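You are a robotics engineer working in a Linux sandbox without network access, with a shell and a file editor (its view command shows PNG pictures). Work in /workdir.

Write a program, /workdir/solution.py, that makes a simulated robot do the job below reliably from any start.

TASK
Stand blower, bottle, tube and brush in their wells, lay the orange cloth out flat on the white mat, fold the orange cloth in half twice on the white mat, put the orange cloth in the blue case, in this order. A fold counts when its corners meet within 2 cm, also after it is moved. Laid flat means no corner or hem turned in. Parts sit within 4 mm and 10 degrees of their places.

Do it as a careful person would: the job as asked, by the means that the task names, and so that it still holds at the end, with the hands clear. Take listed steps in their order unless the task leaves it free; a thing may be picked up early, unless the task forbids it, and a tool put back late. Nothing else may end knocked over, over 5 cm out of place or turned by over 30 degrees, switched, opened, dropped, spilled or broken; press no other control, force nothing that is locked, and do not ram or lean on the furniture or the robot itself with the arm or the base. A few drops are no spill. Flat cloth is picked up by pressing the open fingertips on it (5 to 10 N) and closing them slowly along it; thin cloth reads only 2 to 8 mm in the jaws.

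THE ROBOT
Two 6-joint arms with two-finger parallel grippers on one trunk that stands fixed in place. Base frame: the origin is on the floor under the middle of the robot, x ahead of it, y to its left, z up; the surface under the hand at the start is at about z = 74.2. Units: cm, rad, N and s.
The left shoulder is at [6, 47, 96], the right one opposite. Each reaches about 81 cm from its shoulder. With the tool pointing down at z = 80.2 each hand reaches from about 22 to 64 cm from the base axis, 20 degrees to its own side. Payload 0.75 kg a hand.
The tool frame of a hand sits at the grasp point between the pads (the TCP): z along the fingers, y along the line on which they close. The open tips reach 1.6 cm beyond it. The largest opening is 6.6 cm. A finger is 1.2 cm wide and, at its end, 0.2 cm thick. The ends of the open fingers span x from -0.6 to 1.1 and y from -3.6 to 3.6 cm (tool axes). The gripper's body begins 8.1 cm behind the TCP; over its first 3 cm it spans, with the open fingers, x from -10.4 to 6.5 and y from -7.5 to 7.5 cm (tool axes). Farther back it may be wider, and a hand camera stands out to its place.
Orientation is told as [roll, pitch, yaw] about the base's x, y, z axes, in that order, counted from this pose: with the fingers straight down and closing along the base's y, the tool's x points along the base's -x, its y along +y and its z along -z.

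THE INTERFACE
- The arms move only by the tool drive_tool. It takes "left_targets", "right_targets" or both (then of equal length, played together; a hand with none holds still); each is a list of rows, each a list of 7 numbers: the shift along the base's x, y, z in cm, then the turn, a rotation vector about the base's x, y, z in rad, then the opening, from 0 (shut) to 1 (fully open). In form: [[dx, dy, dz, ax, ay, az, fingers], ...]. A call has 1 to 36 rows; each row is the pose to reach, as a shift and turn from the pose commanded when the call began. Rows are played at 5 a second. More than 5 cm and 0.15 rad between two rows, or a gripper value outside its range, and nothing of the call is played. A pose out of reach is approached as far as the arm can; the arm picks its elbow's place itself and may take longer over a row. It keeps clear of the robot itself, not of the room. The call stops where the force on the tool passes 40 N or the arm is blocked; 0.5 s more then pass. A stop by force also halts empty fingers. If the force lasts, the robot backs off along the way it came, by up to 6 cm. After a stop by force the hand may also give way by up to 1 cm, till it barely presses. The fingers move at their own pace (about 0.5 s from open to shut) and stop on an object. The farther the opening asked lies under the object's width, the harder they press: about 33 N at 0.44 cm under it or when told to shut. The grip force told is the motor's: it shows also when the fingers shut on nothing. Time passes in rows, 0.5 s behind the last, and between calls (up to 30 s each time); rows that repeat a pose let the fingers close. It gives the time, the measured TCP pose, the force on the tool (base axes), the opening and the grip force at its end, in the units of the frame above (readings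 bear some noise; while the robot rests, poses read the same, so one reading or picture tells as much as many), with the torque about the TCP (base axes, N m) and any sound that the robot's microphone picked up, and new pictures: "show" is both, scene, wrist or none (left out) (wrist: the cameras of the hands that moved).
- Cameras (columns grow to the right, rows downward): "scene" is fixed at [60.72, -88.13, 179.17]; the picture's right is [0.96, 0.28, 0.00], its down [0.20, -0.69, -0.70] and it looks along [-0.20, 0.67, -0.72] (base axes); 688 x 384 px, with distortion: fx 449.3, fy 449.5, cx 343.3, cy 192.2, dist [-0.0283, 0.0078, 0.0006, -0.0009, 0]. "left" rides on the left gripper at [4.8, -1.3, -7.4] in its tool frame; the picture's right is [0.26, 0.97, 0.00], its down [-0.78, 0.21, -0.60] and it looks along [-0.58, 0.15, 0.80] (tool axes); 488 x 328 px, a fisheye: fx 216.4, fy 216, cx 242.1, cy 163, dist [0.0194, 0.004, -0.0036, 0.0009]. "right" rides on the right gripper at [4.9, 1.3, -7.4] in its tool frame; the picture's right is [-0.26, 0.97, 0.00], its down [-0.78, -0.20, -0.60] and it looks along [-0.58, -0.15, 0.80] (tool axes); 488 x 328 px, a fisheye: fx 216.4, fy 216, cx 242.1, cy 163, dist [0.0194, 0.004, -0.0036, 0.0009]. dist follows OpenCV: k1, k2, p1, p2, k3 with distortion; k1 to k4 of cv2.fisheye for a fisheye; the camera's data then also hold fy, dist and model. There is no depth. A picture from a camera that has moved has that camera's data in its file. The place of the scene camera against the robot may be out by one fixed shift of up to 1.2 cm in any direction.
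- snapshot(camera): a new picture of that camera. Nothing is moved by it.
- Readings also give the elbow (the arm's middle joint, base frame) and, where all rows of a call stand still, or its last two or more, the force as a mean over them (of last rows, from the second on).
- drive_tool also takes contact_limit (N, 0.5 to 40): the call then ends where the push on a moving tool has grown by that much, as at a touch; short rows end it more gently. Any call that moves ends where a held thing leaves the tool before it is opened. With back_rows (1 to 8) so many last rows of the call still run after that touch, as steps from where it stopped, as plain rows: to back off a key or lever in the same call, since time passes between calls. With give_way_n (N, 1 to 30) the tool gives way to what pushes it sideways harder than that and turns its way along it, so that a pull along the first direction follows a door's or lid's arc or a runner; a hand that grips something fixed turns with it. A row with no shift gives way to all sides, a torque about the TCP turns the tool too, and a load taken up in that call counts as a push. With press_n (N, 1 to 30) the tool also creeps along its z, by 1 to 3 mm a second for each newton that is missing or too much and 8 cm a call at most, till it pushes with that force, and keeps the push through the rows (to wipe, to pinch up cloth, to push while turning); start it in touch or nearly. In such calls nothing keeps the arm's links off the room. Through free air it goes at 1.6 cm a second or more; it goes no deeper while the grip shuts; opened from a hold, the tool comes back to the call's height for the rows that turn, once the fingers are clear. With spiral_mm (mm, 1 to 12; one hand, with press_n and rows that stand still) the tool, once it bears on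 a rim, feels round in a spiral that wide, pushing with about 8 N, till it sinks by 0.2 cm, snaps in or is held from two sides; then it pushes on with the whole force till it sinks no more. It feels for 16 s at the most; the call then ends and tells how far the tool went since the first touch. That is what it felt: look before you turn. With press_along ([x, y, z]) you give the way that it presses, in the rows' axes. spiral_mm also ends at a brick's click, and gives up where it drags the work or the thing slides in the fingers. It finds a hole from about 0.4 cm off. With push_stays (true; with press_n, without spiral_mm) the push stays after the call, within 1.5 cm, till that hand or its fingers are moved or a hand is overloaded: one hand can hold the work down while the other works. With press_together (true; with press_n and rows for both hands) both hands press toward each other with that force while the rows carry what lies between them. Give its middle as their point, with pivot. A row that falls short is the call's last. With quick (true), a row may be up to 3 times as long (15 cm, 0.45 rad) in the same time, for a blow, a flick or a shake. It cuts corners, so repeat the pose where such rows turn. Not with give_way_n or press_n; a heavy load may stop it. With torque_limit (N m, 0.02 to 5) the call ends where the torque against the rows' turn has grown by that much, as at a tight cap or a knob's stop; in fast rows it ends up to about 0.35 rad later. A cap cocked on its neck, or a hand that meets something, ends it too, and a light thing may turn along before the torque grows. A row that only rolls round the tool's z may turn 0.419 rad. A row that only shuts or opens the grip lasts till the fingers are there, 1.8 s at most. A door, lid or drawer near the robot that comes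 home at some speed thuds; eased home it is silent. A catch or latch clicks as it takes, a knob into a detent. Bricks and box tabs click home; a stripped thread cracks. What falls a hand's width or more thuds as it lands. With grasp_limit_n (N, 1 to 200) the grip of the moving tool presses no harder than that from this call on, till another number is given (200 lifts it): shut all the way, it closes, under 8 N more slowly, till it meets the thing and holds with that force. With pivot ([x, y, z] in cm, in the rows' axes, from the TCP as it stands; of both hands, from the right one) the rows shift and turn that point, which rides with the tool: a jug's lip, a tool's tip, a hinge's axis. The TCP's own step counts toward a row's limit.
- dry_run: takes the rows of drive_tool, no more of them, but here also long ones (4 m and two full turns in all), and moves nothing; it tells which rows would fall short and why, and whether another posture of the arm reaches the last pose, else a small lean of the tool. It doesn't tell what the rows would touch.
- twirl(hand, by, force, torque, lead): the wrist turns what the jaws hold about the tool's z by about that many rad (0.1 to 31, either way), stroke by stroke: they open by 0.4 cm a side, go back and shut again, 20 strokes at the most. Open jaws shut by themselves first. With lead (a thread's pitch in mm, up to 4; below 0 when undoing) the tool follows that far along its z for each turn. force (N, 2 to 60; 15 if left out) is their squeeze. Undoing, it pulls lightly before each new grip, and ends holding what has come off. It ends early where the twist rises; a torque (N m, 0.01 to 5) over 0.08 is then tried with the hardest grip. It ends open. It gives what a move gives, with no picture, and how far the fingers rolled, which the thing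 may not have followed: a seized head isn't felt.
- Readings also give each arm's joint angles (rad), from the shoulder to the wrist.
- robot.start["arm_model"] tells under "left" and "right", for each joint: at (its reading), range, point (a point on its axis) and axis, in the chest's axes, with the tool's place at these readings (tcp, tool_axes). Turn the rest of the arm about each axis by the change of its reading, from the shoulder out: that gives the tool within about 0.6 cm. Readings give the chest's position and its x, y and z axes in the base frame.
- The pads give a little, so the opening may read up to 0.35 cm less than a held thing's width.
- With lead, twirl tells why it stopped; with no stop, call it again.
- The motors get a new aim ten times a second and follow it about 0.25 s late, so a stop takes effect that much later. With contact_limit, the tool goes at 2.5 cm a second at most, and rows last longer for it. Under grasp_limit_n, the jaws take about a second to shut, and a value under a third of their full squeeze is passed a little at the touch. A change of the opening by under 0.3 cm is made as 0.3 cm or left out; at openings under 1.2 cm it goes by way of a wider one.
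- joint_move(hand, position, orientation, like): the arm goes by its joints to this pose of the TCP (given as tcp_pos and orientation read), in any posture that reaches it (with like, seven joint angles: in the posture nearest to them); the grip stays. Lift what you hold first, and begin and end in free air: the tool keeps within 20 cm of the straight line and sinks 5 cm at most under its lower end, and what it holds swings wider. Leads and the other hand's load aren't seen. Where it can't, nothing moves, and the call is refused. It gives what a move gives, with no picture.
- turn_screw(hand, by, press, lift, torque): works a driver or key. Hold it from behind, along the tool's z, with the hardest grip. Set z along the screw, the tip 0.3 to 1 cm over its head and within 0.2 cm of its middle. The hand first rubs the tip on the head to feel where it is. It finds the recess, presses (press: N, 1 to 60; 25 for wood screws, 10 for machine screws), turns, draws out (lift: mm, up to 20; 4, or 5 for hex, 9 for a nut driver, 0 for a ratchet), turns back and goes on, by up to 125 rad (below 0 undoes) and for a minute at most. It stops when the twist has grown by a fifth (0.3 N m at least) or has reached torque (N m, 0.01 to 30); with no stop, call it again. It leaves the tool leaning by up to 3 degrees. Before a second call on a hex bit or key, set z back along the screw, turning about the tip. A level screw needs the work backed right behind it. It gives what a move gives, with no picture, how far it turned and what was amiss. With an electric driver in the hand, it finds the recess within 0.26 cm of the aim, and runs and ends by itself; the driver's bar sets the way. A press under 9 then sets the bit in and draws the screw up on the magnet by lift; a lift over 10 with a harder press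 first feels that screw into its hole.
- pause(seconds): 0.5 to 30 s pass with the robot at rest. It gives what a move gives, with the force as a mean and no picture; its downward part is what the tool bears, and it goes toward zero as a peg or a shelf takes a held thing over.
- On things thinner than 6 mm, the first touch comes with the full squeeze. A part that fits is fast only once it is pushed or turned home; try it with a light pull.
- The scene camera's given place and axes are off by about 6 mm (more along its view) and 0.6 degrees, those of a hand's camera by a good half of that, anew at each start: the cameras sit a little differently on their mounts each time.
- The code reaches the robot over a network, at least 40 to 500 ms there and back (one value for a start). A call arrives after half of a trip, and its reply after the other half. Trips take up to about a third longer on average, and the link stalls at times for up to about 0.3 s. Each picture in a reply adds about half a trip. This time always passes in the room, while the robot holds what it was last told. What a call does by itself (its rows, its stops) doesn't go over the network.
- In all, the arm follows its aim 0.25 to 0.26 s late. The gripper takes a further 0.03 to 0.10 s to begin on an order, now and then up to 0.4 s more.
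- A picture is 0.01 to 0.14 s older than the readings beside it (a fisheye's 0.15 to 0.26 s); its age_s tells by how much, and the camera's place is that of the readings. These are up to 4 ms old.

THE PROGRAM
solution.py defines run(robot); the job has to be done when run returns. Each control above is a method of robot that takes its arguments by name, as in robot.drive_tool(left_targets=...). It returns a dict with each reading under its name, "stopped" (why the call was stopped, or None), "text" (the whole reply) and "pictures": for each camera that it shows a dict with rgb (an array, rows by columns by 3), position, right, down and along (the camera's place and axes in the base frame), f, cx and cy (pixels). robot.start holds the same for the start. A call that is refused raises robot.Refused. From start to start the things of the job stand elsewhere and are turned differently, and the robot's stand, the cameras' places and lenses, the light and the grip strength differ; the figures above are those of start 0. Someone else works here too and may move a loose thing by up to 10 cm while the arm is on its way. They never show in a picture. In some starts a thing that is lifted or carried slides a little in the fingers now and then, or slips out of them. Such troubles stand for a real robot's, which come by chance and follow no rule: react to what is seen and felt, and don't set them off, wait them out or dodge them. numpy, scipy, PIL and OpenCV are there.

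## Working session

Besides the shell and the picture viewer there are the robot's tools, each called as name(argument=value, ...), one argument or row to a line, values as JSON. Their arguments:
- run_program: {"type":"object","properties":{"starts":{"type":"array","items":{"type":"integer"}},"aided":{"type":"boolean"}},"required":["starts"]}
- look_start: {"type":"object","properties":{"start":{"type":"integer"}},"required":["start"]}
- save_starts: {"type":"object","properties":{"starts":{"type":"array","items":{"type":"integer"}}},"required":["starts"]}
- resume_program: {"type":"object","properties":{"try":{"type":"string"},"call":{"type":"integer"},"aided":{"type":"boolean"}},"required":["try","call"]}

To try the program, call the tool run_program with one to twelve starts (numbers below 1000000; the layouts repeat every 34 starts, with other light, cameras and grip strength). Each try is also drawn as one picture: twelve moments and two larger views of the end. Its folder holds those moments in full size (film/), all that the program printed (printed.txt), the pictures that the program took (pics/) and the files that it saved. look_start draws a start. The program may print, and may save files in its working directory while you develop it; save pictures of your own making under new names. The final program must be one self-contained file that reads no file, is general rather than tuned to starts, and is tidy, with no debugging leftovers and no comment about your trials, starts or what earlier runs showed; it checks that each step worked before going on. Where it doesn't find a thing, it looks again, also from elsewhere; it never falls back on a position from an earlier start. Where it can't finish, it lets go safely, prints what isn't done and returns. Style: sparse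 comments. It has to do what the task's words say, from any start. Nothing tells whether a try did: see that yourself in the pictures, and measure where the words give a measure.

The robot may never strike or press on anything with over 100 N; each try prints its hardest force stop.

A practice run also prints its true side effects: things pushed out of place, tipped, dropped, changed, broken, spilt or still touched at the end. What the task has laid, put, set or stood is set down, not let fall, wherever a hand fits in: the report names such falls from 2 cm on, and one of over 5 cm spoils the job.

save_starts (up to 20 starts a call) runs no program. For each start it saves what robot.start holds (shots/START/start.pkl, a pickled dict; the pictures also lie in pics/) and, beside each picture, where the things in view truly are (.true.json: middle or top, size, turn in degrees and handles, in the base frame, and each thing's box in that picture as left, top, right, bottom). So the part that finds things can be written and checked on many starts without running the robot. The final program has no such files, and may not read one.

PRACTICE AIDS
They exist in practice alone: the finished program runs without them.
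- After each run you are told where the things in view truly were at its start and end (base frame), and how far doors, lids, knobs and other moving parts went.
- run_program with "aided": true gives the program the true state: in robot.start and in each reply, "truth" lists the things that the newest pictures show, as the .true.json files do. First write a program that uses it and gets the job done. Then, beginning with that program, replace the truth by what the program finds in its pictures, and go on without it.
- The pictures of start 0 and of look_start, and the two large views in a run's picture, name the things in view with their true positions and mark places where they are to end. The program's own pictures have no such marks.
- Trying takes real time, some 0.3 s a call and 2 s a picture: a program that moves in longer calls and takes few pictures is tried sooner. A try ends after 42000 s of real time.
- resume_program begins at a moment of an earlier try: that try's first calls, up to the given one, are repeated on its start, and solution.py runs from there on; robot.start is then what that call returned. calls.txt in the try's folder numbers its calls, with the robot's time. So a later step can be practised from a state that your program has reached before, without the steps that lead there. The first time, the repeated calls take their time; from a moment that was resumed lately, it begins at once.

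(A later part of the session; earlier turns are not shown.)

```bash
cd /workdir; python3 both.py
```

```text
runs/038_start3
SEEN 0 676.6 area 425 True (0.5, 75.8) 0:0.77*0 1:0.71 2:0.77 3:0.71*1
   sides [14.29 29.02 14.87 29.74] [1.07 0.14 0.25 0.75] 0.79 pairs [29.8   0.65 28.74  1.5  29.91 28.63] own [[36.5, -9.9, 74.3], [36.1, 19.9, 74.3], [35.7, 20.0, 74.8], [37.3, -8.7, 74.7]] open 0.5 top 75.8
  down [ 0.25 -0.28  1.02 74.36 19.4 ]
  down [-0.05 -0.14  0.01 74.33 17.1 ]
STOP 12 stopped in row 2 (left hand): the held thing left the tool; the commanded pose is now the measured one
TRIAL  w 4.5 F 14 rows 6 z 74.33 f 17.1 open 2.98 0.23 0.23 stopped in row 2 (left hand): the held thing left the tool; the commanded pose is now the measured one dt 7.5 moved [-1.4  0.9  2.8 -1.4]
  down [ 0.3  -0.21  0.13 74.58  7.6 ]
TRIAL  w 4.5 F 5 rows 6 z 74.58 f 7.6 open 0.17 0.17 0.17 None dt 3.2 moved [ 0.2  0.5  0.7 -0.9]
  down [-0.01  0.03  0.06 74.39 12.7 ]
STOP 37 stopped in row 16 (left hand): the held thing left the tool; the commanded pose is now the measured one
TRIAL  w 4.5 F 9 rows 18 z 74.39 f 12.7 open 0.47 0.2 0.2 stopped in row 16 (left hand): the held thing left the tool; the commanded pose is now the measured one dt 7.1 moved [0.  0.2 0.3 0. ]
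  down [ 0.17 -0.39  0.73 74.37 23.6 ]
  down [ 0.8  -0.62  1.76 74.49 19.8 ]
  down [-0.84  0.67 -2.48 74.48 19.9 ]
TRIAL  w 4.5 F 22 rows 6 z 74.48 f 19.9 open 0.23 0.23 0.23 None dt 7.4 moved [ 0.   0.  -0.2  0. ]
  down [ 0.23 -0.14  0.13 74.37 10.7 ]
TRIAL  w 6.4 F 9 rows 8 z 74.37 f 10.7 open 0.93 0.93 0.8 None dt 5.1 moved [-1.3  1.9  2.2 -1.2]
SEEN 1 803.3 area 403 True (0.48, 76.0) 0:0.82*0 1:0.76 2:0.87 3:0.02*1 4:0.00*2
   sides [14.59 27.13 14.69 28.44] [0.14 0.35 0.22 1.94] 0.55 pairs [28.95  3.65 25.2   1.79 25.95 28.09] own [[33.6, -5.3, 74.3], [37.4, 23.4, 74.3], [35.1, 20.6, 74.7], [35.2, -4.6, 74.7]] open 0.48 top 76.0
```

View /workdir/v/a.png

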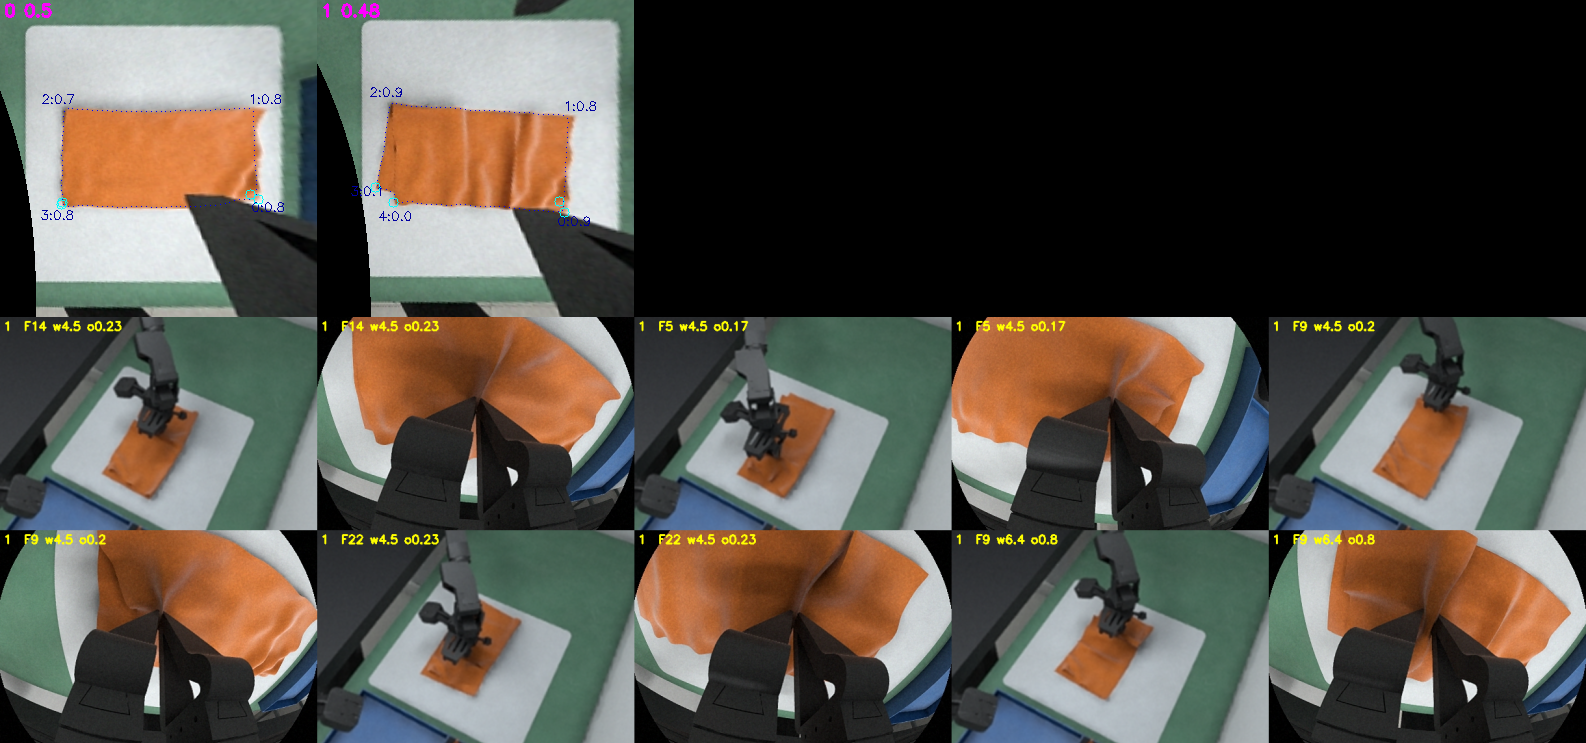

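```bash
cd /workdir; cat > e22.py <<'E'
def fold2(c,o,w,press,single=False,rows=6):
    near_right, far_right, far_left, near_left = o.quad()
    near, far = (near_left + near_right) / 2, (far_left + far_right) / 2
    along = unit(far - near)
    grips = {c.left: Grip(far - 2 * along, bearing(along) + np.pi / 2, w), c.right: Grip(near + 3 * along, bearing(along) - np.pi / 2, w, lean=0.58 * along)}
    assert all(c.can_take(arm, grip) for arm, grip in grips.items())
    middle = np.mean([grip.point for grip in grips.values()], 0)
    c.fold(grips, middle - 10 * c.mat.R[:, 1], -c.mat.R[:, 1], 19, 21, press=press, squeeze=200)
def run(robot):
    e=Exp(robot,'/workdir/runs/029_start3/packed')
    def body(c):
        c.cloth_at=c.mat.point(2,0); o=seen(c)
        fold2(c,o,6.5,8); seen(c,27)
    record(e.c,robot,body)
E
./build.sh e22.py
```

```text
(no output)
```

resume_program(
  try="036_start3",
  call=392,
  aided=true,
)

```text
start 3: the program ran to its end; ended at 724 s after 25 calls; force stops 0; side effects: none; picture: runs/039_start3/film.png
truly, at the start (base frame, cm): black air blower middle [65.7, 27.0, 79.4], turned -166.0 degrees; white spray bottle middle [56.9, 35.1, 79.1], turned 154.0 degrees; yellow swab tube middle [44.6, 55.5, 78.2], turned 93.0 degrees; red keyboard brush middle [54.5, 29.1, 78.6], turned -87.0 degrees; orange cloth middle [31.4, 35.8, 75.7], its own corners [[27.6, 35.3, 74.1], [34.2, 29.2, 74.1], [34.2, 30.2, 76.7], [34.9, 48.3, 74.2]], 24% lying open; white mat top [43.5, 6.0, 74.2], turned -90.0 degrees; blue case top [37.0, -27.5, 74.4], turned -90.0 degrees; blue case middle [40.2, -27.5, 75.5], turned -90.0 degrees
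truly, at the end (base frame, cm): black air blower middle [51.3, -19.9, 79.8], turned 75.0 degrees; white spray bottle middle [51.5, -26.3, 79.5], turned 95.0 degrees; yellow swab tube middle [51.3, -31.6, 78.6], turned 29.0 degrees; red keyboard brush middle [51.4, -36.6, 79.0], turned -137.0 degrees; orange cloth middle [44.6, -1.7, 74.9], its own corners [[43.3, 7.6, 75.4], [42.9, 7.9, 74.5], [37.3, 5.6, 74.7], [39.8, 3.1, 75.5]], 29% lying open; white mat top [43.5, 6.0, 74.2], turned -90.0 degrees; blue case top [36.8, -27.9, 74.4], turned -90.0 degrees; blue case middle [40.0, -27.9, 75.5], turned -90.0 degrees
```

```bash
cd /workdir; python3 both.py
```

```text
runs/039_start3
SEEN 0 676.6 area 425 True (0.5, 75.8) 0:0.77*0 1:0.71 2:0.77 3:0.71*1
   sides [14.29 29.03 14.87 29.74] [1.07 0.14 0.25 0.75] 0.79 pairs [29.8   0.65 28.74  1.5  29.91 28.63] own [[36.5, -9.9, 74.3], [36.1, 19.9, 74.3], [35.7, 20.0, 74.8], [37.3, -8.7, 74.7]] open 0.5 top 75.8
  down [ 0.11 -0.13 -0.31 74.55 10.7 ] [ 0.24  0.39 -0.39 74.71  9.6 ]
  down [ 0.26 -0.2  -0.47 74.47  9.8 ] [ 0.17 -0.04 -0.33 74.63 10.1 ]
  closing None [0.42, 0.97]
  pinched [(0.42, 11.6), (0.97, 32.9)] 703.7 own [[36.3, -7.3, 74.3], [38.5, 18.4, 74.3], [38.2, 18.5, 74.9], [37.2, -5.8, 74.7]] open 0.41 top 77.1
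  hang own [[41.7, 16.7, 77.3], [41.7, 18.1, 77.5], [37.2, 18.0, 79.3], [39.5, 15.5, 80.3]] open 0.11 top 94.7 6.72 [0.35, 0.93]
  down own [[42.9, 8.7, 74.6], [42.9, 8.2, 74.3], [37.2, 8.2, 74.7], [39.6, 4.7, 75.4]] open 0.26 top 78.2 1.16
SEEN 1 724.0 area 235 True (0.29, 77.6) 0:0.70 1:0.14 2:0.08 3:0.08*1 4:0.73*2
   sides [14.97 14.29 16.52 17.15] [0.5  0.95 1.6  3.  ] 2.2 pairs [1.03 6.06 3.62 5.7  6.36 5.8 ] own [[43.3, 7.6, 75.4], [42.9, 7.9, 74.5], [37.3, 5.6, 74.7], [39.8, 3.1, 75.5]] open 0.29 top 77.6
```

View /workdir/v/a.png

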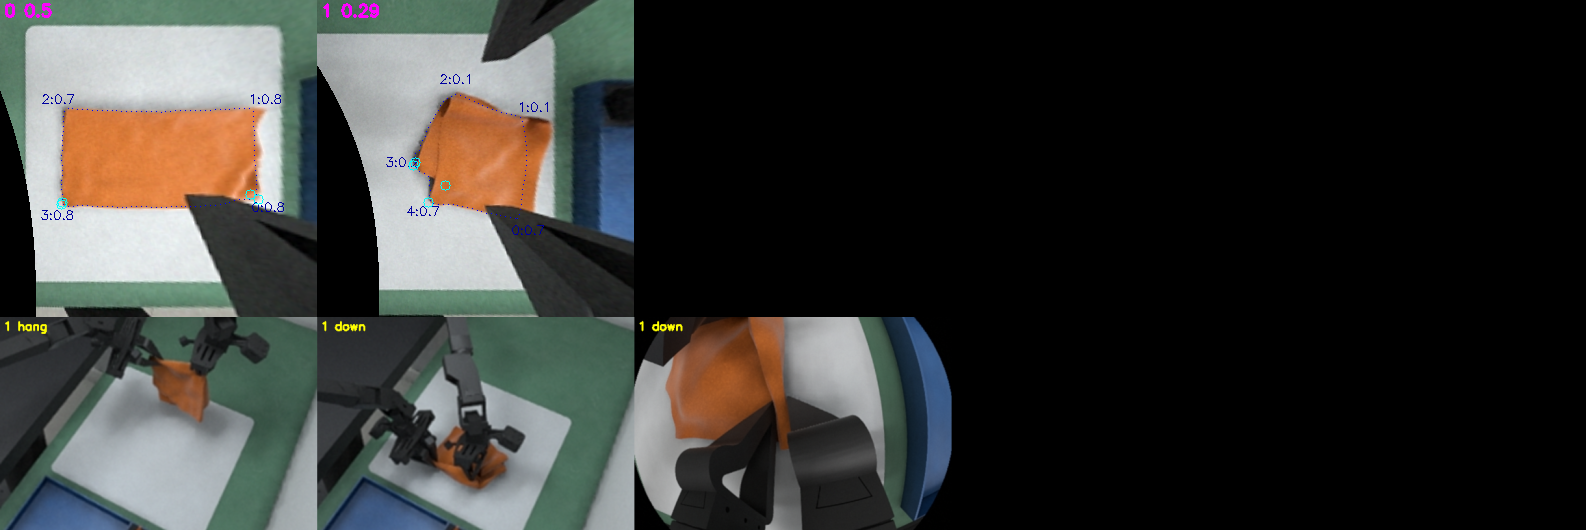

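```bash
cd /workdir; cat > e23.py <<'E'
def run(robot):
    e=Exp(robot,'/workdir/runs/029_start3/packed')
    def body(c):
        c.cloth_at=c.mat.point(2,0); o=seen(c); q=o.quad(); H=np.pi/2; L,R=c.arms
        near,far=(q[0]+q[3])/2,(q[1]+q[2])/2
        g=Grip(far-[2,0,0],H,5.5); assert c.can_take(L,g)
        eye=R.hand(near+[-1.5,0,4.5],H,np.array([.45,0,0]))
        c.pinch({L:g},8,200); c.go(R,(eye[0]+[-3,-5,6],eye[1]),eye,grip=1.0); snap(c,'0',R,L)
        for h in (3,6,9,12):
            c.draw({L:[(g.point+h*UP,H)]},step=1); log(h,ct(c),L.opening); snap(c,str(h),R)
    record(e.c,robot,body)
E
cat > e24.py <<'E'
def run(robot):
    e=Exp(robot,'/workdir/runs/029_start3/packed')
    def body(c):
        c.cloth_at=c.mat.point(2,0); o=seen(c); q=o.quad(); H=np.pi/2; L,R=c.arms
        g=Grip(q.mean(0)-[1,0,0],H,6.5); assert c.can_take(L,g)
        c.pinch({L:g},9,200); snap(c,'pinch',L)
        def go(*w): c.draw({L:[(g.point+[0,y,z],H) for y,z in w]},step=1.5,rest=3)
        go((0,17),(14,17)); log(ct(c),L.opening); snap(c,'hang',L)
        go((12.5,13),(8,10),(-2,3.5),(-6,1)); log(ct(c),L.opening); snap(c,'down',L)
        c.release({L:np.array([0,-4,0.])}); seen(c,27)
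    record(e.c,robot,body)
E
./build.sh e23.py
```

```text
(no output)
```

resume_program(
  try="036_start3",
  call=392,
  aided=true,
)

```text
start 3: the program ran to its end; ended at 709 s after 27 calls; force stops 0; side effects: ck cloth is still touched; picture: runs/040_start3/film.png
truly, at the start (base frame, cm): black air blower middle [65.7, 27.0, 79.4], turned -166.0 degrees; white spray bottle middle [56.9, 35.1, 79.1], turned 154.0 degrees; yellow swab tube middle [44.6, 55.5, 78.2], turned 93.0 degrees; red keyboard brush middle [54.5, 29.1, 78.6], turned -87.0 degrees; orange cloth middle [31.4, 35.8, 75.7], its own corners [[27.6, 35.3, 74.1], [34.2, 29.2, 74.1], [34.2, 30.2, 76.7], [34.9, 48.3, 74.2]], 24% lying open; white mat top [43.5, 6.0, 74.2], turned -90.0 degrees; blue case top [37.0, -27.5, 74.4], turned -90.0 degrees; blue case middle [40.2, -27.5, 75.5], turned -90.0 degrees
truly, at the end (base frame, cm): black air blower middle [51.3, -19.9, 79.8], turned 75.0 degrees; white spray bottle middle [51.5, -26.3, 79.5], turned 95.0 degrees; yellow swab tube middle [51.3, -31.6, 78.6], turned 29.0 degrees; red keyboard brush middle [51.4, -36.6, 79.0], turned -137.0 degrees; orange cloth middle [45.9, 5.2, 80.2], its own corners [[43.2, -3.1, 74.3], [41.8, 12.1, 74.3], [41.2, 13.1, 74.6], [42.9, -0.4, 74.5]], 19% lying open; white mat top [43.5, 6.0, 74.2], turned -90.0 degrees; blue case top [36.8, -27.9, 74.4], turned -90.0 degrees; blue case middle [40.0, -27.9, 75.5], turned -90.0 degrees
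```

```bash
cd /workdir; python3 both.py; cp v/a.png v/b.png; ./build.sh e24.py
```

```text
runs/040_start3
SEEN 0 676.6 area 425 True (0.5, 75.8) 0:0.77*0 1:0.71 2:0.77 3:0.71*1
   sides [14.29 29.02 14.87 29.74] [1.07 0.14 0.25 0.75] 0.79 pairs [29.8   0.65 28.74  1.5  29.91 28.63] own [[36.5, -9.9, 74.3], [36.1, 19.9, 74.3], [35.7, 20.0, 74.8], [37.3, -8.7, 74.7]] open 0.5 top 75.8
  down [ 0.1  -0.13 -0.31 74.49 10.4 ]
  closing None [0.33]
  pinched [(0.33, 32.9)] 695.2 own [[39.7, -9.9, 74.3], [38.0, 19.0, 74.3], [37.8, 18.6, 75.4], [40.5, -8.4, 74.7]] open 0.43 top 77.1
3 own [[40.1, -9.8, 74.3], [38.1, 19.1, 74.3], [37.7, 18.8, 74.9], [40.9, -8.2, 74.8]] open 0.42 top 79.0 0.3
6 own [[41.0, -8.6, 74.3], [39.0, 17.9, 74.3], [38.6, 17.6, 74.9], [41.5, -6.7, 74.7]] open 0.37 top 82.4 0.3
9 own [[41.8, -6.2, 74.3], [40.2, 15.4, 74.3], [39.8, 15.1, 74.9], [42.3, -4.3, 74.6]] open 0.29 top 85.4 0.3
12 own [[43.2, -3.1, 74.3], [41.8, 12.1, 74.3], [41.2, 13.2, 74.6], [42.9, -0.4, 74.5]] open 0.19 top 88.3 0.3
```

resume_program(
  try="036_start3",
  call=392,
  aided=true,
)

```text
start 3: the program ran to its end; ended at 720 s after 23 calls; force stops 0; side effects: none; picture: runs/041_start3/film.png
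truly, at the start (base frame, cm): black air blower middle [65.7, 27.0, 79.4], turned -166.0 degrees; white spray bottle middle [56.9, 35.1, 79.1], turned 154.0 degrees; yellow swab tube middle [44.6, 55.5, 78.2], turned 93.0 degrees; red keyboard brush middle [54.5, 29.1, 78.6], turned -87.0 degrees; orange cloth middle [31.4, 35.8, 75.7], its own corners [[27.6, 35.3, 74.1], [34.2, 29.2, 74.1], [34.2, 30.2, 76.7], [34.9, 48.3, 74.2]], 24% lying open; white mat top [43.5, 6.0, 74.2], turned -90.0 degrees; blue case top [37.0, -27.5, 74.4], turned -90.0 degrees; blue case middle [40.2, -27.5, 75.5], turned -90.0 degrees
truly, at the end (base frame, cm): black air blower middle [51.3, -19.9, 79.8], turned 75.0 degrees; white spray bottle middle [51.5, -26.3, 79.5], turned 95.0 degrees; yellow swab tube middle [51.3, -31.6, 78.6], turned 29.0 degrees; red keyboard brush middle [51.4, -36.6, 79.0], turned -137.0 degrees; orange cloth middle [42.6, 3.2, 74.7], its own corners [[36.9, 11.6, 74.4], [35.4, 9.2, 74.3], [34.5, 8.4, 75.6], [38.1, 8.7, 75.0]], 28% lying open; white mat top [43.5, 6.0, 74.2], turned -90.0 degrees; blue case top [36.8, -27.9, 74.4], turned -90.0 degrees; blue case middle [40.0, -27.9, 75.5], turned -90.0 degrees
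```

```bash
cd /workdir; python3 both.py
```

```text
runs/041_start3
SEEN 0 676.6 area 425 True (0.5, 75.8) 0:0.77*0 1:0.71 2:0.77 3:0.71*1
   sides [14.29 29.03 14.87 29.74] [1.07 0.14 0.25 0.75] 0.79 pairs [29.8   0.65 28.74  1.5  29.91 28.63] own [[36.5, -9.9, 74.3], [36.1, 19.9, 74.3], [35.7, 20.0, 74.8], [37.3, -8.7, 74.7]] open 0.5 top 75.8
  down [ 0.07 -0.13 -0.53 74.38 13.2 ]
  closing None [0.4]
  pinched [(0.4, 5.4)] 699.0 own [[35.9, -7.3, 74.3], [35.6, 16.4, 74.3], [35.2, 16.2, 75.0], [36.9, -6.0, 74.7]] open 0.4 top 79.0
own [[36.5, 16.9, 77.0], [35.8, 17.9, 78.5], [34.6, 20.4, 79.1], [37.0, 17.3, 79.0]] open 0.08 top 92.9 0.38
own [[36.8, 11.6, 74.4], [35.9, 11.1, 74.3], [35.5, 11.2, 74.7], [38.0, 8.6, 74.9]] open 0.23 top 79.5 0.4
SEEN 1 719.7 area 229 True (0.28, 76.2) 0:0.01 1:0.76 2:0.85 3:0.79 4:0.00*0
   sides [14.92 14.63 16.09 15.78] [0.4  0.17 0.41 2.36] 1.38 pairs [2.83 1.77 3.66 3.2  4.18 2.83] own [[36.9, 11.6, 74.4], [35.4, 9.2, 74.3], [34.5, 8.4, 75.6], [38.1, 8.7, 75.0]] open 0.28 top 76.2
```

View /workdir/v/b.png

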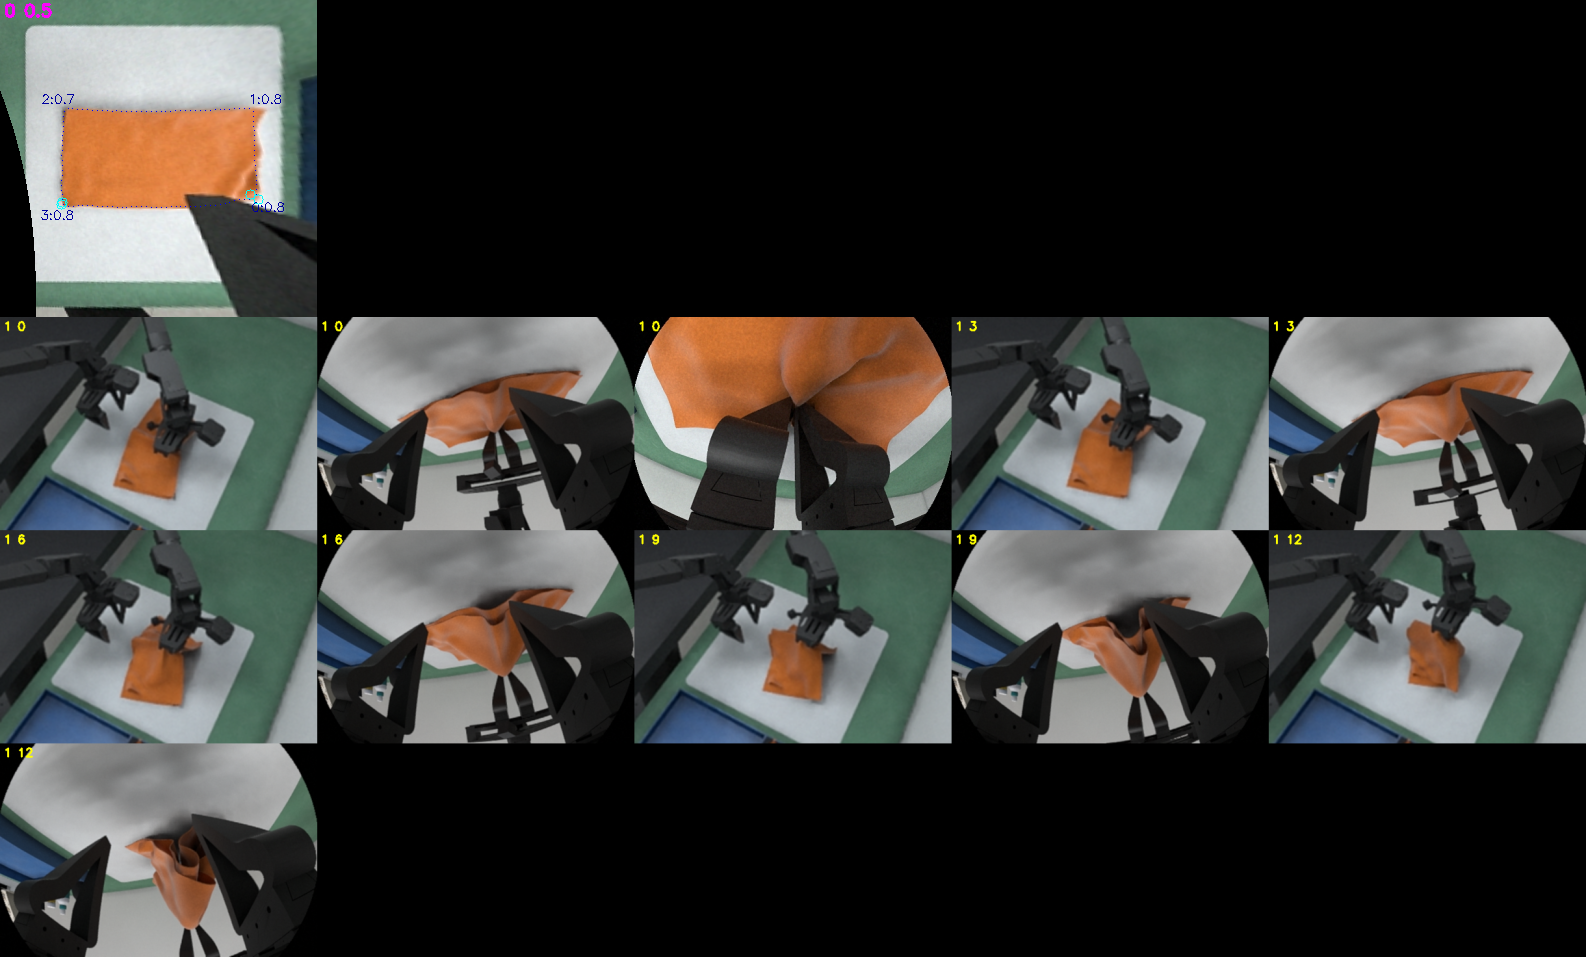

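View /workdir/v/a.png

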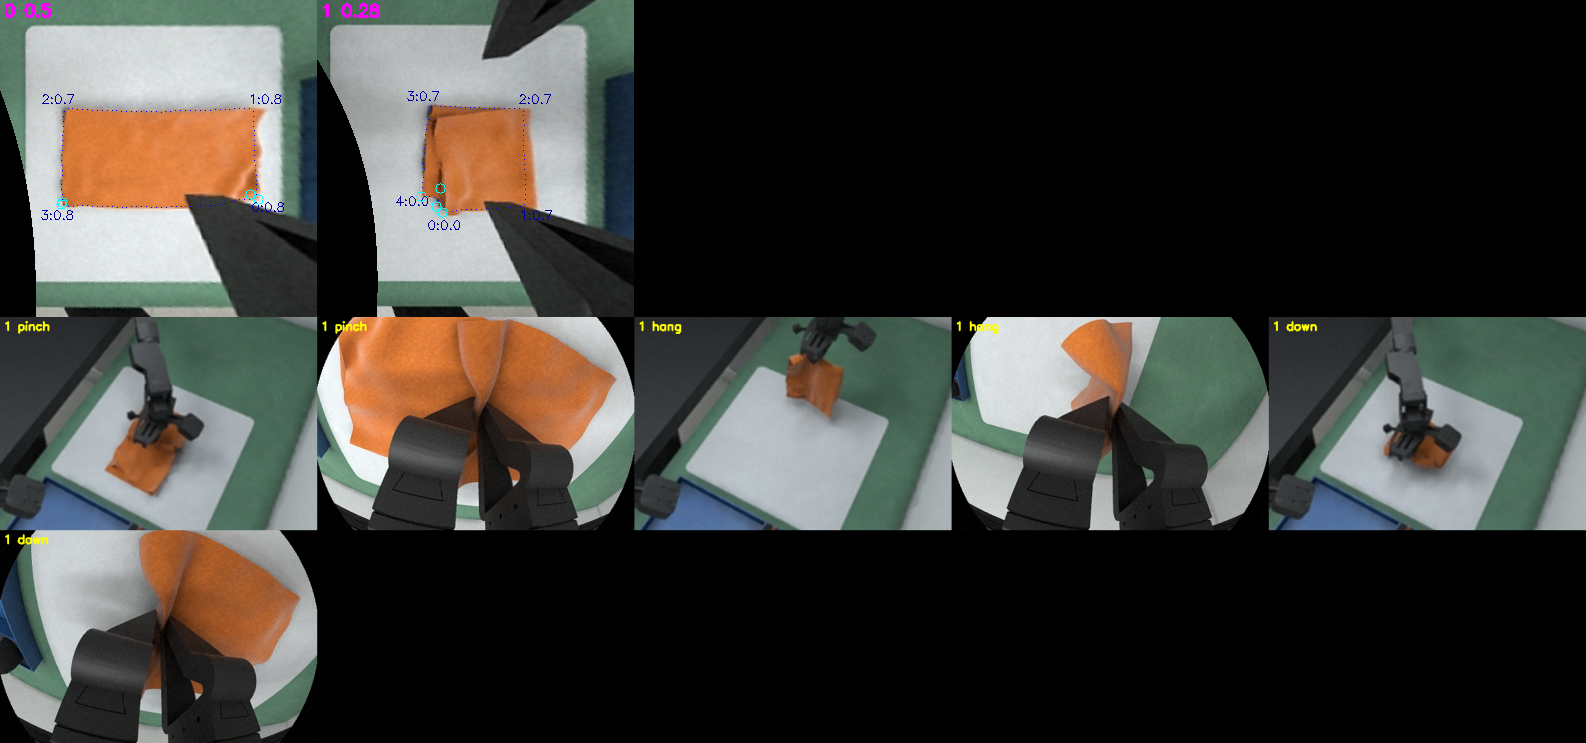

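```bash
cd /workdir; tail -25 runs/041_start3/calls.txt | tr '\n' ';'
cat > e25.py <<'E'
def stow(c,o,w=5.0,lean=.5):
    R=c.right; q=o.quad(); ridge=(q[0]+q[1])/2; inward=unit((q[2]+q[3])/2-ridge)
    g=Grip(ridge+(w/2-1.2)*inward,bearing(inward),w,w/2*inward); assert c.can_take(R,g); log('lean',g.pose[1][:,2])
    c.pinch({R:g},4,200); snap(c,'grip',R)
    K=c.case; cl=g.closing+wrap(K.yaw+np.pi/2-g.closing)
    def at(d,z): return K.point(0,K.HALF-d,K.FLOOR+z),cl
    c.draw({R:[(R.tip+[0,-2,7],g.closing),(R.tip+[0,-4,15],g.closing),at(-5,15)]},step=1.5,rest=3); log('hang',ct(c),R.opening); snap(c,'hang',R)
    c.draw({R:[at(2,10),at(8,6.5)]},step=1.5); log('wall',ct(c),R.opening); snap(c,'wall',R)
    L={R:lean*K.R[:,1]}
    c.draw({R:[at(14,4),at(17,2)]},step=1.2,leans=L); log('down',ct(c),R.opening); snap(c,'down',R)
    c.fingers({R:.3},grasp_limit_n=200)
    c.trace({R:[at(19.5,4.5),at(20,10)]},step=1,leans=L); log('free',ct(c))
    v=c.look_at(R,K.point(0,0,74.4),27); snap(c,'end',R); log(pairs(c),ct(c))
def run(robot):
    e=Exp(robot,'/workdir/runs/029_start3/packed')
    def body(c):
        c.cloth_at=c.mat.point(0,0); H=np.pi/2; L,R=c.arms; p=L.tip
        c.trace({L:[(p+[0,0,1.3],H)]},step=1); log(ct(c))
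        c.fingers({L:.3},grasp_limit_n=200); log(ct(c)); snap(c,'open',L)
        c.trace({L:[(p+[0,-4,2.3],H),(p+[0,-4,9],H)]},step=1)
        o=seen(c,27); c.park(L)
        try: c.locate_case()
        except Trouble as ex: log(ex)
        stow(c,o)
    record(e.c,robot,body)
E
./build.sh e25.py
```

```text
391 675.0 s snapshot;392 675.1 s snapshot;393 676.6 s drive_tool;394 676.7 s snapshot;395 676.8 s snapshot;396 680.6 s drive_tool;397 684.8 s drive_tool;398 686.4 s drive_tool;399 687.6 s drive_tool;400 689.7 s drive_tool;401 697.3 s drive_tool;402 699.0 s drive_tool;403 699.1 s snapshot;404 699.3 s snapshot;405 704.7 s drive_tool;406 704.8 s snapshot;407 705.0 s snapshot;408 709.6 s drive_tool;409 709.7 s snapshot;410 709.8 s snapshot;411 712.1 s drive_tool;412 715.3 s drive_tool;413 719.7 s drive_tool;414 719.8 s snapshot;415 720.0 s snapshot;
```

resume_program(
  try="041_start3",
  call=410,
  aided=true,
)

```text
start 3: the program ran to its end; ended at 766 s after 41 calls; force stops 0; side effects: none; picture: runs/042_start3/film.png
truly, at the start (base frame, cm): black air blower middle [65.7, 27.0, 79.4], turned -166.0 degrees; white spray bottle middle [56.9, 35.1, 79.1], turned 154.0 degrees; yellow swab tube middle [44.6, 55.5, 78.2], turned 93.0 degrees; red keyboard brush middle [54.5, 29.1, 78.6], turned -87.0 degrees; orange cloth middle [31.4, 35.8, 75.7], its own corners [[27.6, 35.3, 74.1], [34.2, 29.2, 74.1], [34.2, 30.2, 76.7], [34.9, 48.3, 74.2]], 24% lying open; white mat top [43.5, 6.0, 74.2], turned -90.0 degrees; blue case top [37.0, -27.5, 74.4], turned -90.0 degrees; blue case middle [40.2, -27.5, 75.5], turned -90.0 degrees
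truly, at the end (base frame, cm): black air blower middle [51.3, -19.9, 79.8], turned 75.0 degrees; white spray bottle middle [51.5, -26.3, 79.5], turned 95.0 degrees; yellow swab tube middle [51.3, -31.6, 78.6], turned 29.0 degrees; red keyboard brush middle [51.4, -36.6, 79.0], turned -137.0 degrees; orange cloth middle [36.6, -30.2, 74.9], its own corners [[29.7, -22.6, 74.5], [29.6, -23.8, 74.7], [29.3, -23.8, 75.6], [31.2, -25.3, 74.7]], 26% lying open; white mat top [43.5, 6.0, 74.2], turned -90.0 degrees; blue case top [36.8, -27.9, 74.4], turned -90.0 degrees; blue case middle [40.0, -27.9, 75.5], turned -90.0 degrees
```

```bash
cd /workdir; python3 both.py
```

```text
runs/042_start3
own [[36.9, 11.4, 74.4], [35.9, 10.9, 74.3], [35.5, 11.0, 74.7], [38.0, 8.4, 74.8]] open 0.23 top 80.0
own [[36.9, 11.4, 74.4], [35.9, 10.9, 74.3], [35.5, 11.0, 74.8], [38.0, 8.4, 74.9]] open 0.24 top 78.1
SEEN 0 720.2 area 218 True (0.27, 76.5) 0:0.49 1:0.75 2:0.27 3:0.00*0 4:0.01*1
   sides [15.17 13.65 15.49 14.9 ] [0.27 0.01 0.53 1.63] 0.41 pairs [1.98 1.2  3.35 3.14 2.77 2.98] own [[36.9, 11.3, 74.4], [35.5, 9.9, 74.3], [34.9, 9.6, 75.3], [38.0, 8.4, 74.9]] open 0.27 top 76.5
  case [ 36.72 -27.96  -0.  ] 0.55
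  case [ 36.72 -27.96  -0.  ] 0.55
  case [ 36.68 -27.85  -0.01] 0.5
  case [ 36.68 -27.85  -0.01] 0.52
  case [ 36.66 -27.99  -0.01] 0.8
lean [ 0.08 -0.   -1.  ]
  down [ 0.14  0.13  0.6  74.51  7.6 ]
  closing None [0.68]
  pinched [(0.68, 12.5)] 746.5 own [[37.0, 11.1, 74.4], [35.7, 9.6, 74.4], [35.1, 9.2, 75.4], [38.2, 8.2, 75.0]] open 0.23 top 77.1
hang own [[29.4, -11.2, 77.6], [29.6, -10.5, 78.9], [29.3, -8.1, 79.5], [31.5, -11.6, 79.5]] open 0.07 top 91.8 0.47
wall own [[28.9, -18.6, 74.5], [29.0, -19.8, 74.6], [28.7, -19.7, 75.1], [30.8, -21.1, 74.7]] open 0.16 top 83.7 0.47
down own [[29.7, -22.6, 74.5], [29.6, -23.8, 74.7], [29.3, -23.7, 75.5], [31.2, -25.3, 74.7]] open 0.23 top 78.6 0.45
free own [[29.7, -22.6, 74.5], [29.6, -23.8, 74.7], [29.3, -23.8, 75.6], [31.2, -25.3, 74.7]] open 0.26 top 76.9
[1.22 0.95 2.58 3.1  1.68 2.19] own [[29.7, -22.6, 74.5], [29.6, -23.8, 74.7], [29.3, -23.8, 75.6], [31.2, -25.3, 74.7]] open 0.26 top 76.9
```

View /workdir/v/a.png

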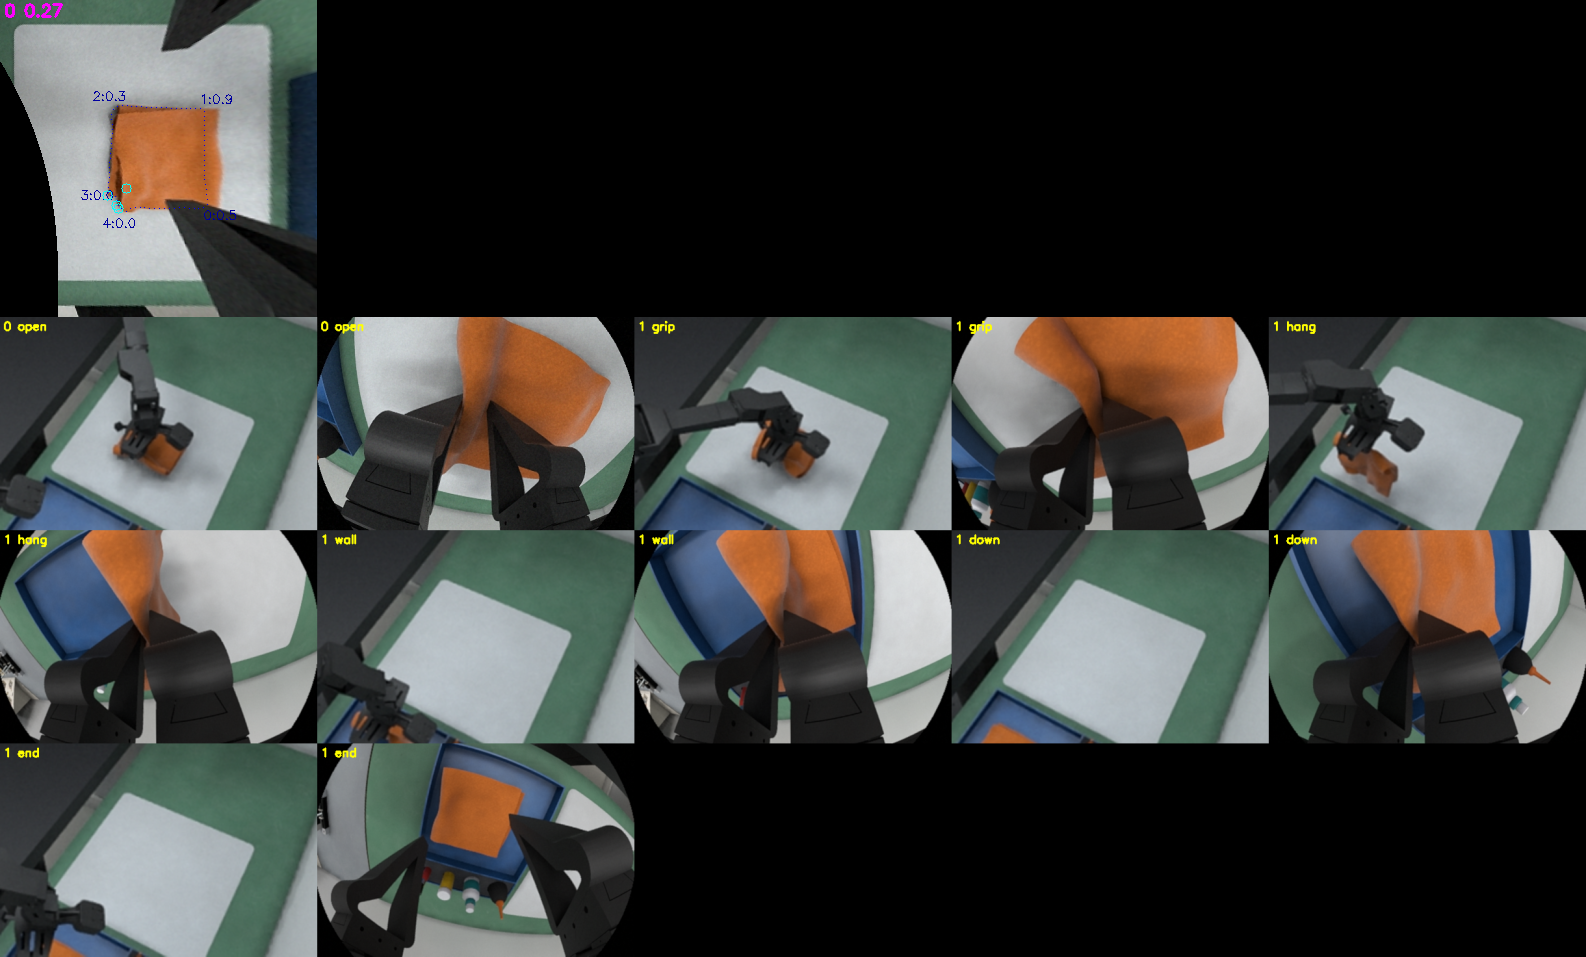

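```bash
cd /workdir; rm -rf src_bak3; cp -r src src_bak3
python3 - <<'E'
import re
def sub(f,a,b,n=1):
    s=open(f).read(); assert a in s,(f,a); open(f,'w').write(s.replace(a,b,n))
f='src/e_outline.py'
sub(f,'''        cloth, bare = np.zeros((2,) + self.grid.shape, bool)
        for view in views:
            rgb = self.grid.draw(view, view.colours(), z)
            warm = warmth(rgb) > 0.085
            cloth |= warm
            bare |= ~warm & ((rgb.max(-1) > 85) | (greenness(rgb) > 0.06))
''','''        cloth, bare = np.any([self.cover(view) for view in views], 0)
''')
sub(f,"def __init__(self, views, centre, z=MAT_Z + 0.1):","def __init__(self, views, centre):")
sub(f,'''    def at(self, index):''','''    def cover(self, view):
        """Where the picture shows cloth, and where it shows that there is none."""
        rgb = self.grid.draw(view, view.colours(), MAT_Z + 0.1)
        warm = warmth(rgb) > 0.085
        return warm, ~warm & ((rgb.max(-1) > 85) | (greenness(rgb) > 0.06))

    def moved_in(self, view):
        return np.sum(ndimage.binary_erosion(self.mask, iterations=9) & self.cover(view)[1]) * self.grid.step**2 > 14

    def at(self, index):''')
s=open(f).read()+'''
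    def is_folded(self, times):
        """Whether this is the outline of the whole cloth, a half or a quarter of it, with nothing turned in or standing out."""
        least, most, (short, long), dent = SHAPES[times]
        sides, (corners, along) = self.sides(), self.dents()
        return (self.whole and least < self.area < most and corners.max() < dent and along < dent + 0.3
                and np.all(sides > short) and np.all(sides < long))
'''
open(f,'w').write(s)
sub(f,'''SIDE = 29.8
''','''SIDE = 29.8
# after no, one and two folds: least and most area, shortest and longest sides, deepest dent
SHAPES = ((815, 920, (28.0, 31.5), 1.0),
          (390, 470, ([13.2, 28, 13.2, 28], [15.9, 31, 15.9, 31]), 1.3),
          (180, 245, (12.8, 16.1), 1.5))
''')
f='src/f_cloth.py'
sub(f,'''        self.cloth_at = None
        self.misses = 0
''','''        self.cloth_at = self.outline = None
        self.misses = 0
''')
sub(f,"            self.cloth_at = outline.centre\n","            self.cloth_at, self.outline = outline.centre, outline\n")
sub(f,'''        return bool(pose) and self.room(pose) > 1 and arm.reaches(pose, (pose[0] + 5 * UP, pose[1]))''',
'''        return (bool(pose) and self.room(pose) > 1 and hand_gap(pose, grip.width, self.obstacles()) > 0.5
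                and arm.reaches(pose, (pose[0] + 5 * UP, pose[1])))''')
sub(f,'''step=3)
        for _ in range(3):''','''step=3)
        if any(self.outline.moved_in(self.look(arm)) for arm in grips):
            raise Lost("the cloth is not where it was")
        for _ in range(3):''')
s=open(f).read()
a=s.index("    def pinch(self"); b=s.index("    def unpinch(")
s=s[:a]+'''    def pinch(self, grips, press=4, squeeze=15, thickness=0.07):
        self.touch_down(grips, press)
        shares = np.r_[np.linspace(0, 1, 7)[1:], 1, 1]
        for _ in range(4):
            gaps = {arm: arm.opening * (arm.opening > 1.2) for arm in grips}
            stopped = self.bear_down({arm: [(s * gaps[arm] / grip.width * grip.drift, (1 - s) * gaps[arm] / FULL_OPEN) for s in shares]
                                      for arm, grip in grips.items()}, press, grasp_limit_n=squeeze)
            log("  closing", stopped, [(a.opening, self.reading[a.name + "_grasp_force"]) for a in grips])  #D
            if not stopped:
                break
        self.call("pause", seconds=1.0)
        log("  pinched", [(a.opening, self.reading[a.name + "_grasp_force"]) for a in grips], self.reading["t"], ct(self))  #D
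        if any(arm.opening < thickness for arm in grips):
            self.misses += 1
            self.unpinch(grips)
            raise Lost("the cloth did not come between the fingers")

'''+s[b:]
a=s.index("    def release(self"); b=s.index("    def draw(")
s=s[:a]+'''    def release(self, sweeps, leans=None):
        """Opens a little and smooths the pinched place down along each hand's sweep."""
        self.fingers(dict.fromkeys(sweeps, 0.3), grasp_limit_n=200)
        self.trace({arm: [(arm.tip + sweep + rise * UP, arm.closing) for rise in (0, 7)] for arm, sweep in sweeps.items()},
                   step=1.0, leans=leans)

'''+s[b:]
a=s.index("    def drop_safely("); b=s.index("# ---------------------------------------------------------------- spreading")
s=s[:a]+'''    def drop_safely(self):
        """Lays down on the mat whatever cloth is still in a hand."""
        holding = [arm for arm in self.arms if arm.grip == 0 and arm.opening > 0.04]
        empty = [arm for arm in self.arms if arm not in holding]
        if empty:
            self.park(*empty)
            self.fingers(dict.fromkeys(empty, 1.0), grasp_limit_n=200)
        if holding:
            middle = np.mean([arm.tip for arm in holding], 0)
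            place = self.mat.point(-8, 2 * sum(arm.side for arm in holding), 1.5)
            stations = at_height(middle, max(middle[2], MAT_Z + 14)), at_height(place, max(middle[2], MAT_Z + 14)), place
            self.trace({arm: [(arm.tip + station - middle, arm.closing) for station in stations] for arm in holding})
            self.release(dict.fromkeys(holding, np.zeros(3)))
            self.cloth_at = self.mat.point(-4, 0)


'''+s[b:]
s=s.replace('(bearing(arm.pose[1][:, 1]) - grip.closing)','(arm.closing - grip.closing)')
s=s.replace('def lay(self, grips, turns, way, known=False, how="unpinch"):','def lay(self, grips, turns, way, taut):')
s=s.replace("while half < 17 and not known:","while half < 17 and not taut:")
s=s.replace('''        log("  hang", ct(self)); HOOK(self, hold, along, way)  #D''','''        log("  hang", ct(self)); snap(self, "hang")  #D''')
a=s.index("        along(*[hold(start + share"); 
s=s[:a]+'''        along(*[hold(start + share * (end - start), z) for share, z in ((0.12, 27.5), (0.3, 23), (0.5, 17), (0.9, 4), (1, 0.6))])
        self.release({arm: 4.5 * arm.side * self.mat.R[:, 1] for arm in self.arms})

    def haul(self, outline):
        """Lifts the cloth by any place that a hand can take and brings it to the mat."""
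        inside = outline.grid.xy[::14, ::14][outline.mask[::14, ::14]]
        places = sorted(at_height(inside, MAT_Z), key=lambda place: norm(place - outline.centre))
        for place, arm, swing in itertools.product(places, self.arms, (0, 0.7, -0.7, 1.4, -1.4)):
            grip = Grip(place, bearing(place - arm.shoulder) + np.pi / 2 + swing, 5.0)
            if outline.depth(place)[0] > 2 and self.can_take(arm, grip) and hand_gap(grip.pose, grip.width, self.case.spheres()) > 0.5:
                log("haul", arm.name, place)  #D
                self.pinch({arm: grip}, press=7)
                self.draw({arm: [(place + 32 * UP, grip.closing)]})
                return self.drop_safely()
        raise Trouble("the cloth is out of reach")

    def spread_once(self, outline):
        options = []
        for a, b in itertools.permutations(outline.vertices, 2):
            line = b.point - a.point
            apart = norm(line)
            if apart > 15 and outline.area > 260:
                in_line = min(max(way @ line for way in a.ways), -min(way @ line for way in b.ways)) > 0.96 * apart
                hem = in_line and abs(apart - SIDE) < 2.5
                score = (a.score + 0.1) * (b.score + 0.1) * np.exp(-abs(apart - SIDE) / 15) * (3 if hem else 1)
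                options.append((score * (2 if cross(line, outline.centre - a.point) < 0 else 1), a, b, hem))
        for score, a, b, hem in sorted(options, key=lambda option: -option[0]):
            plan = self.lay_plan(outline, a, b)
            if plan:
                log("lay", outline.vertices.index(a), outline.vertices.index(b), score, hem, [g.rank for g in plan[0].values()], np.array([*plan[1].values()]), plan[2])  #D
                return self.lay(*plan, hem)
        if self.case.gap(outline.centre) > 0:
            for vertex in sorted(outline.vertices, key=lambda v: -(v.score + 0.2) * norm(v.point - outline.centre) ** 2):
                if self.drape(outline, vertex):
                    return None
        return self.haul(outline)
'''
s=s.replace('''            if outline.depth(grip.point)[0] > 0.6 and self.can_take(arm, grip):''','''            if outline.depth(grip.point)[0] > 0.6 and self.case.gap(grip.point) > 4 and self.can_take(arm, grip):''')
open(f,'w').write(s)

f='src/d_items.py'
s=open(f).read()
a=s.index("    def see_case(self"); b=s.index("    def locate_case(")
s=s[:a]+'''    def see_case(self, view):
        """Keeps the case's place if the picture shows it well enough."""
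        free = [item.name for item in self.items if item not in self.packed]
        fits = [self.case.matched(view, free or list(Case.WELLS))] if self.case else [(0.0, None)]
        if fits[0][0] < 0.6 and (guess := Case.guess(view, self.mat)):
            fits.append(guess.matched(view, free or list(Case.WELLS)))
        share, case = max(fits, key=lambda fit: fit[0])
        log("  case", case and case.place, round(share, 2))  #D
        if share < (0.6 if free else 0.4):
            return False
        self.place_case(case)
        return True

    def place_case(self, case):
        self.case = case
        for item in self.packed:
            item.foot = case.well(item)

'''+s[b:]
open(f,'w').write(s)
E
sed -n 360,392p src/a_core.py
```

```text
        return np.array(self.rig.reading[self.name + "_contact_force"])

    def forward(self, q, errors=None):
        """TCP, tool axes, and the points and axes of the joints."""
        e = self.errors if errors is None else errors
        R = rot([e[9], e[10], 0])
        t = self.shoulder - R @ self.shoulder + e[6:9]
        points, axes = np.empty((6, 3)), np.empty((6, 3))
        for i in range(6):
            if i in (2, 3):
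                t = t + R @ unit(self.points[i] - self.points[i - 1]) * e[9 + i]
            points[i], axes[i] = R @ self.points[i] + t, R @ self.axes[i]
            R = R @ rot(self.axes[i] * (q[i] + e[i] - self.q0[i]))
            t = points[i] - R @ self.points[i]
        return R @ (self.p0 + self.R0 @ e[19:22]) + t, R @ self.R0, points, axes

    def nominal(self, q):
        return self.forward(q, np.zeros_like(self.errors))[:2]

    def inverse(self, p, R, q=None):
        """Joint readings for a pose, well inside the joints' ranges, or None."""
        if q is None:
            yaw = bearing(p - 20 * R[:, 2] - self.shoulder)
            roll = rotvec(attitude(yaw).T @ R)[2]
            q = np.array([-self.side * yaw, 0.3, 1.3, 0, 1.2, roll * np.sign(self.axes[5] @ self.R0[:, 2])])
        low, high = self.limits[:, 0] + 0.08, self.limits[:, 1] - 0.08
        low[2] = 0.45
        for _ in range(25):
            now, turn, points, axes = self.forward(q)
            miss = np.r_[p - now, 20 * rotvec(R @ turn.T)]
            if np.abs(miss).max() < 0.005:
                return q
            J = np.vstack([np.cross(axes, now - points).T, 20 * axes.T])
```

```bash
cd /workdir; sed -n 334,361p src/a_core.py
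```

```text
    # -- model

    @property
    def q(self):
        return np.array(self.rig.reading[self.name + "_joint angles"])[JOINTS]

    @property
    def opening(self):
        return self.rig.reading[self.name + "_opening"]

    @property
    def pose(self):
        return self.forward(self.q)[:2]

    @property
    def tip(self):
        p, R = self.pose
        return p + R @ TIP

    @property
    def slope(self):
        return self.pose[1][2, 1]

    @property
    def force(self):
        return np.array(self.rig.reading[self.name + "_contact_force"])
```

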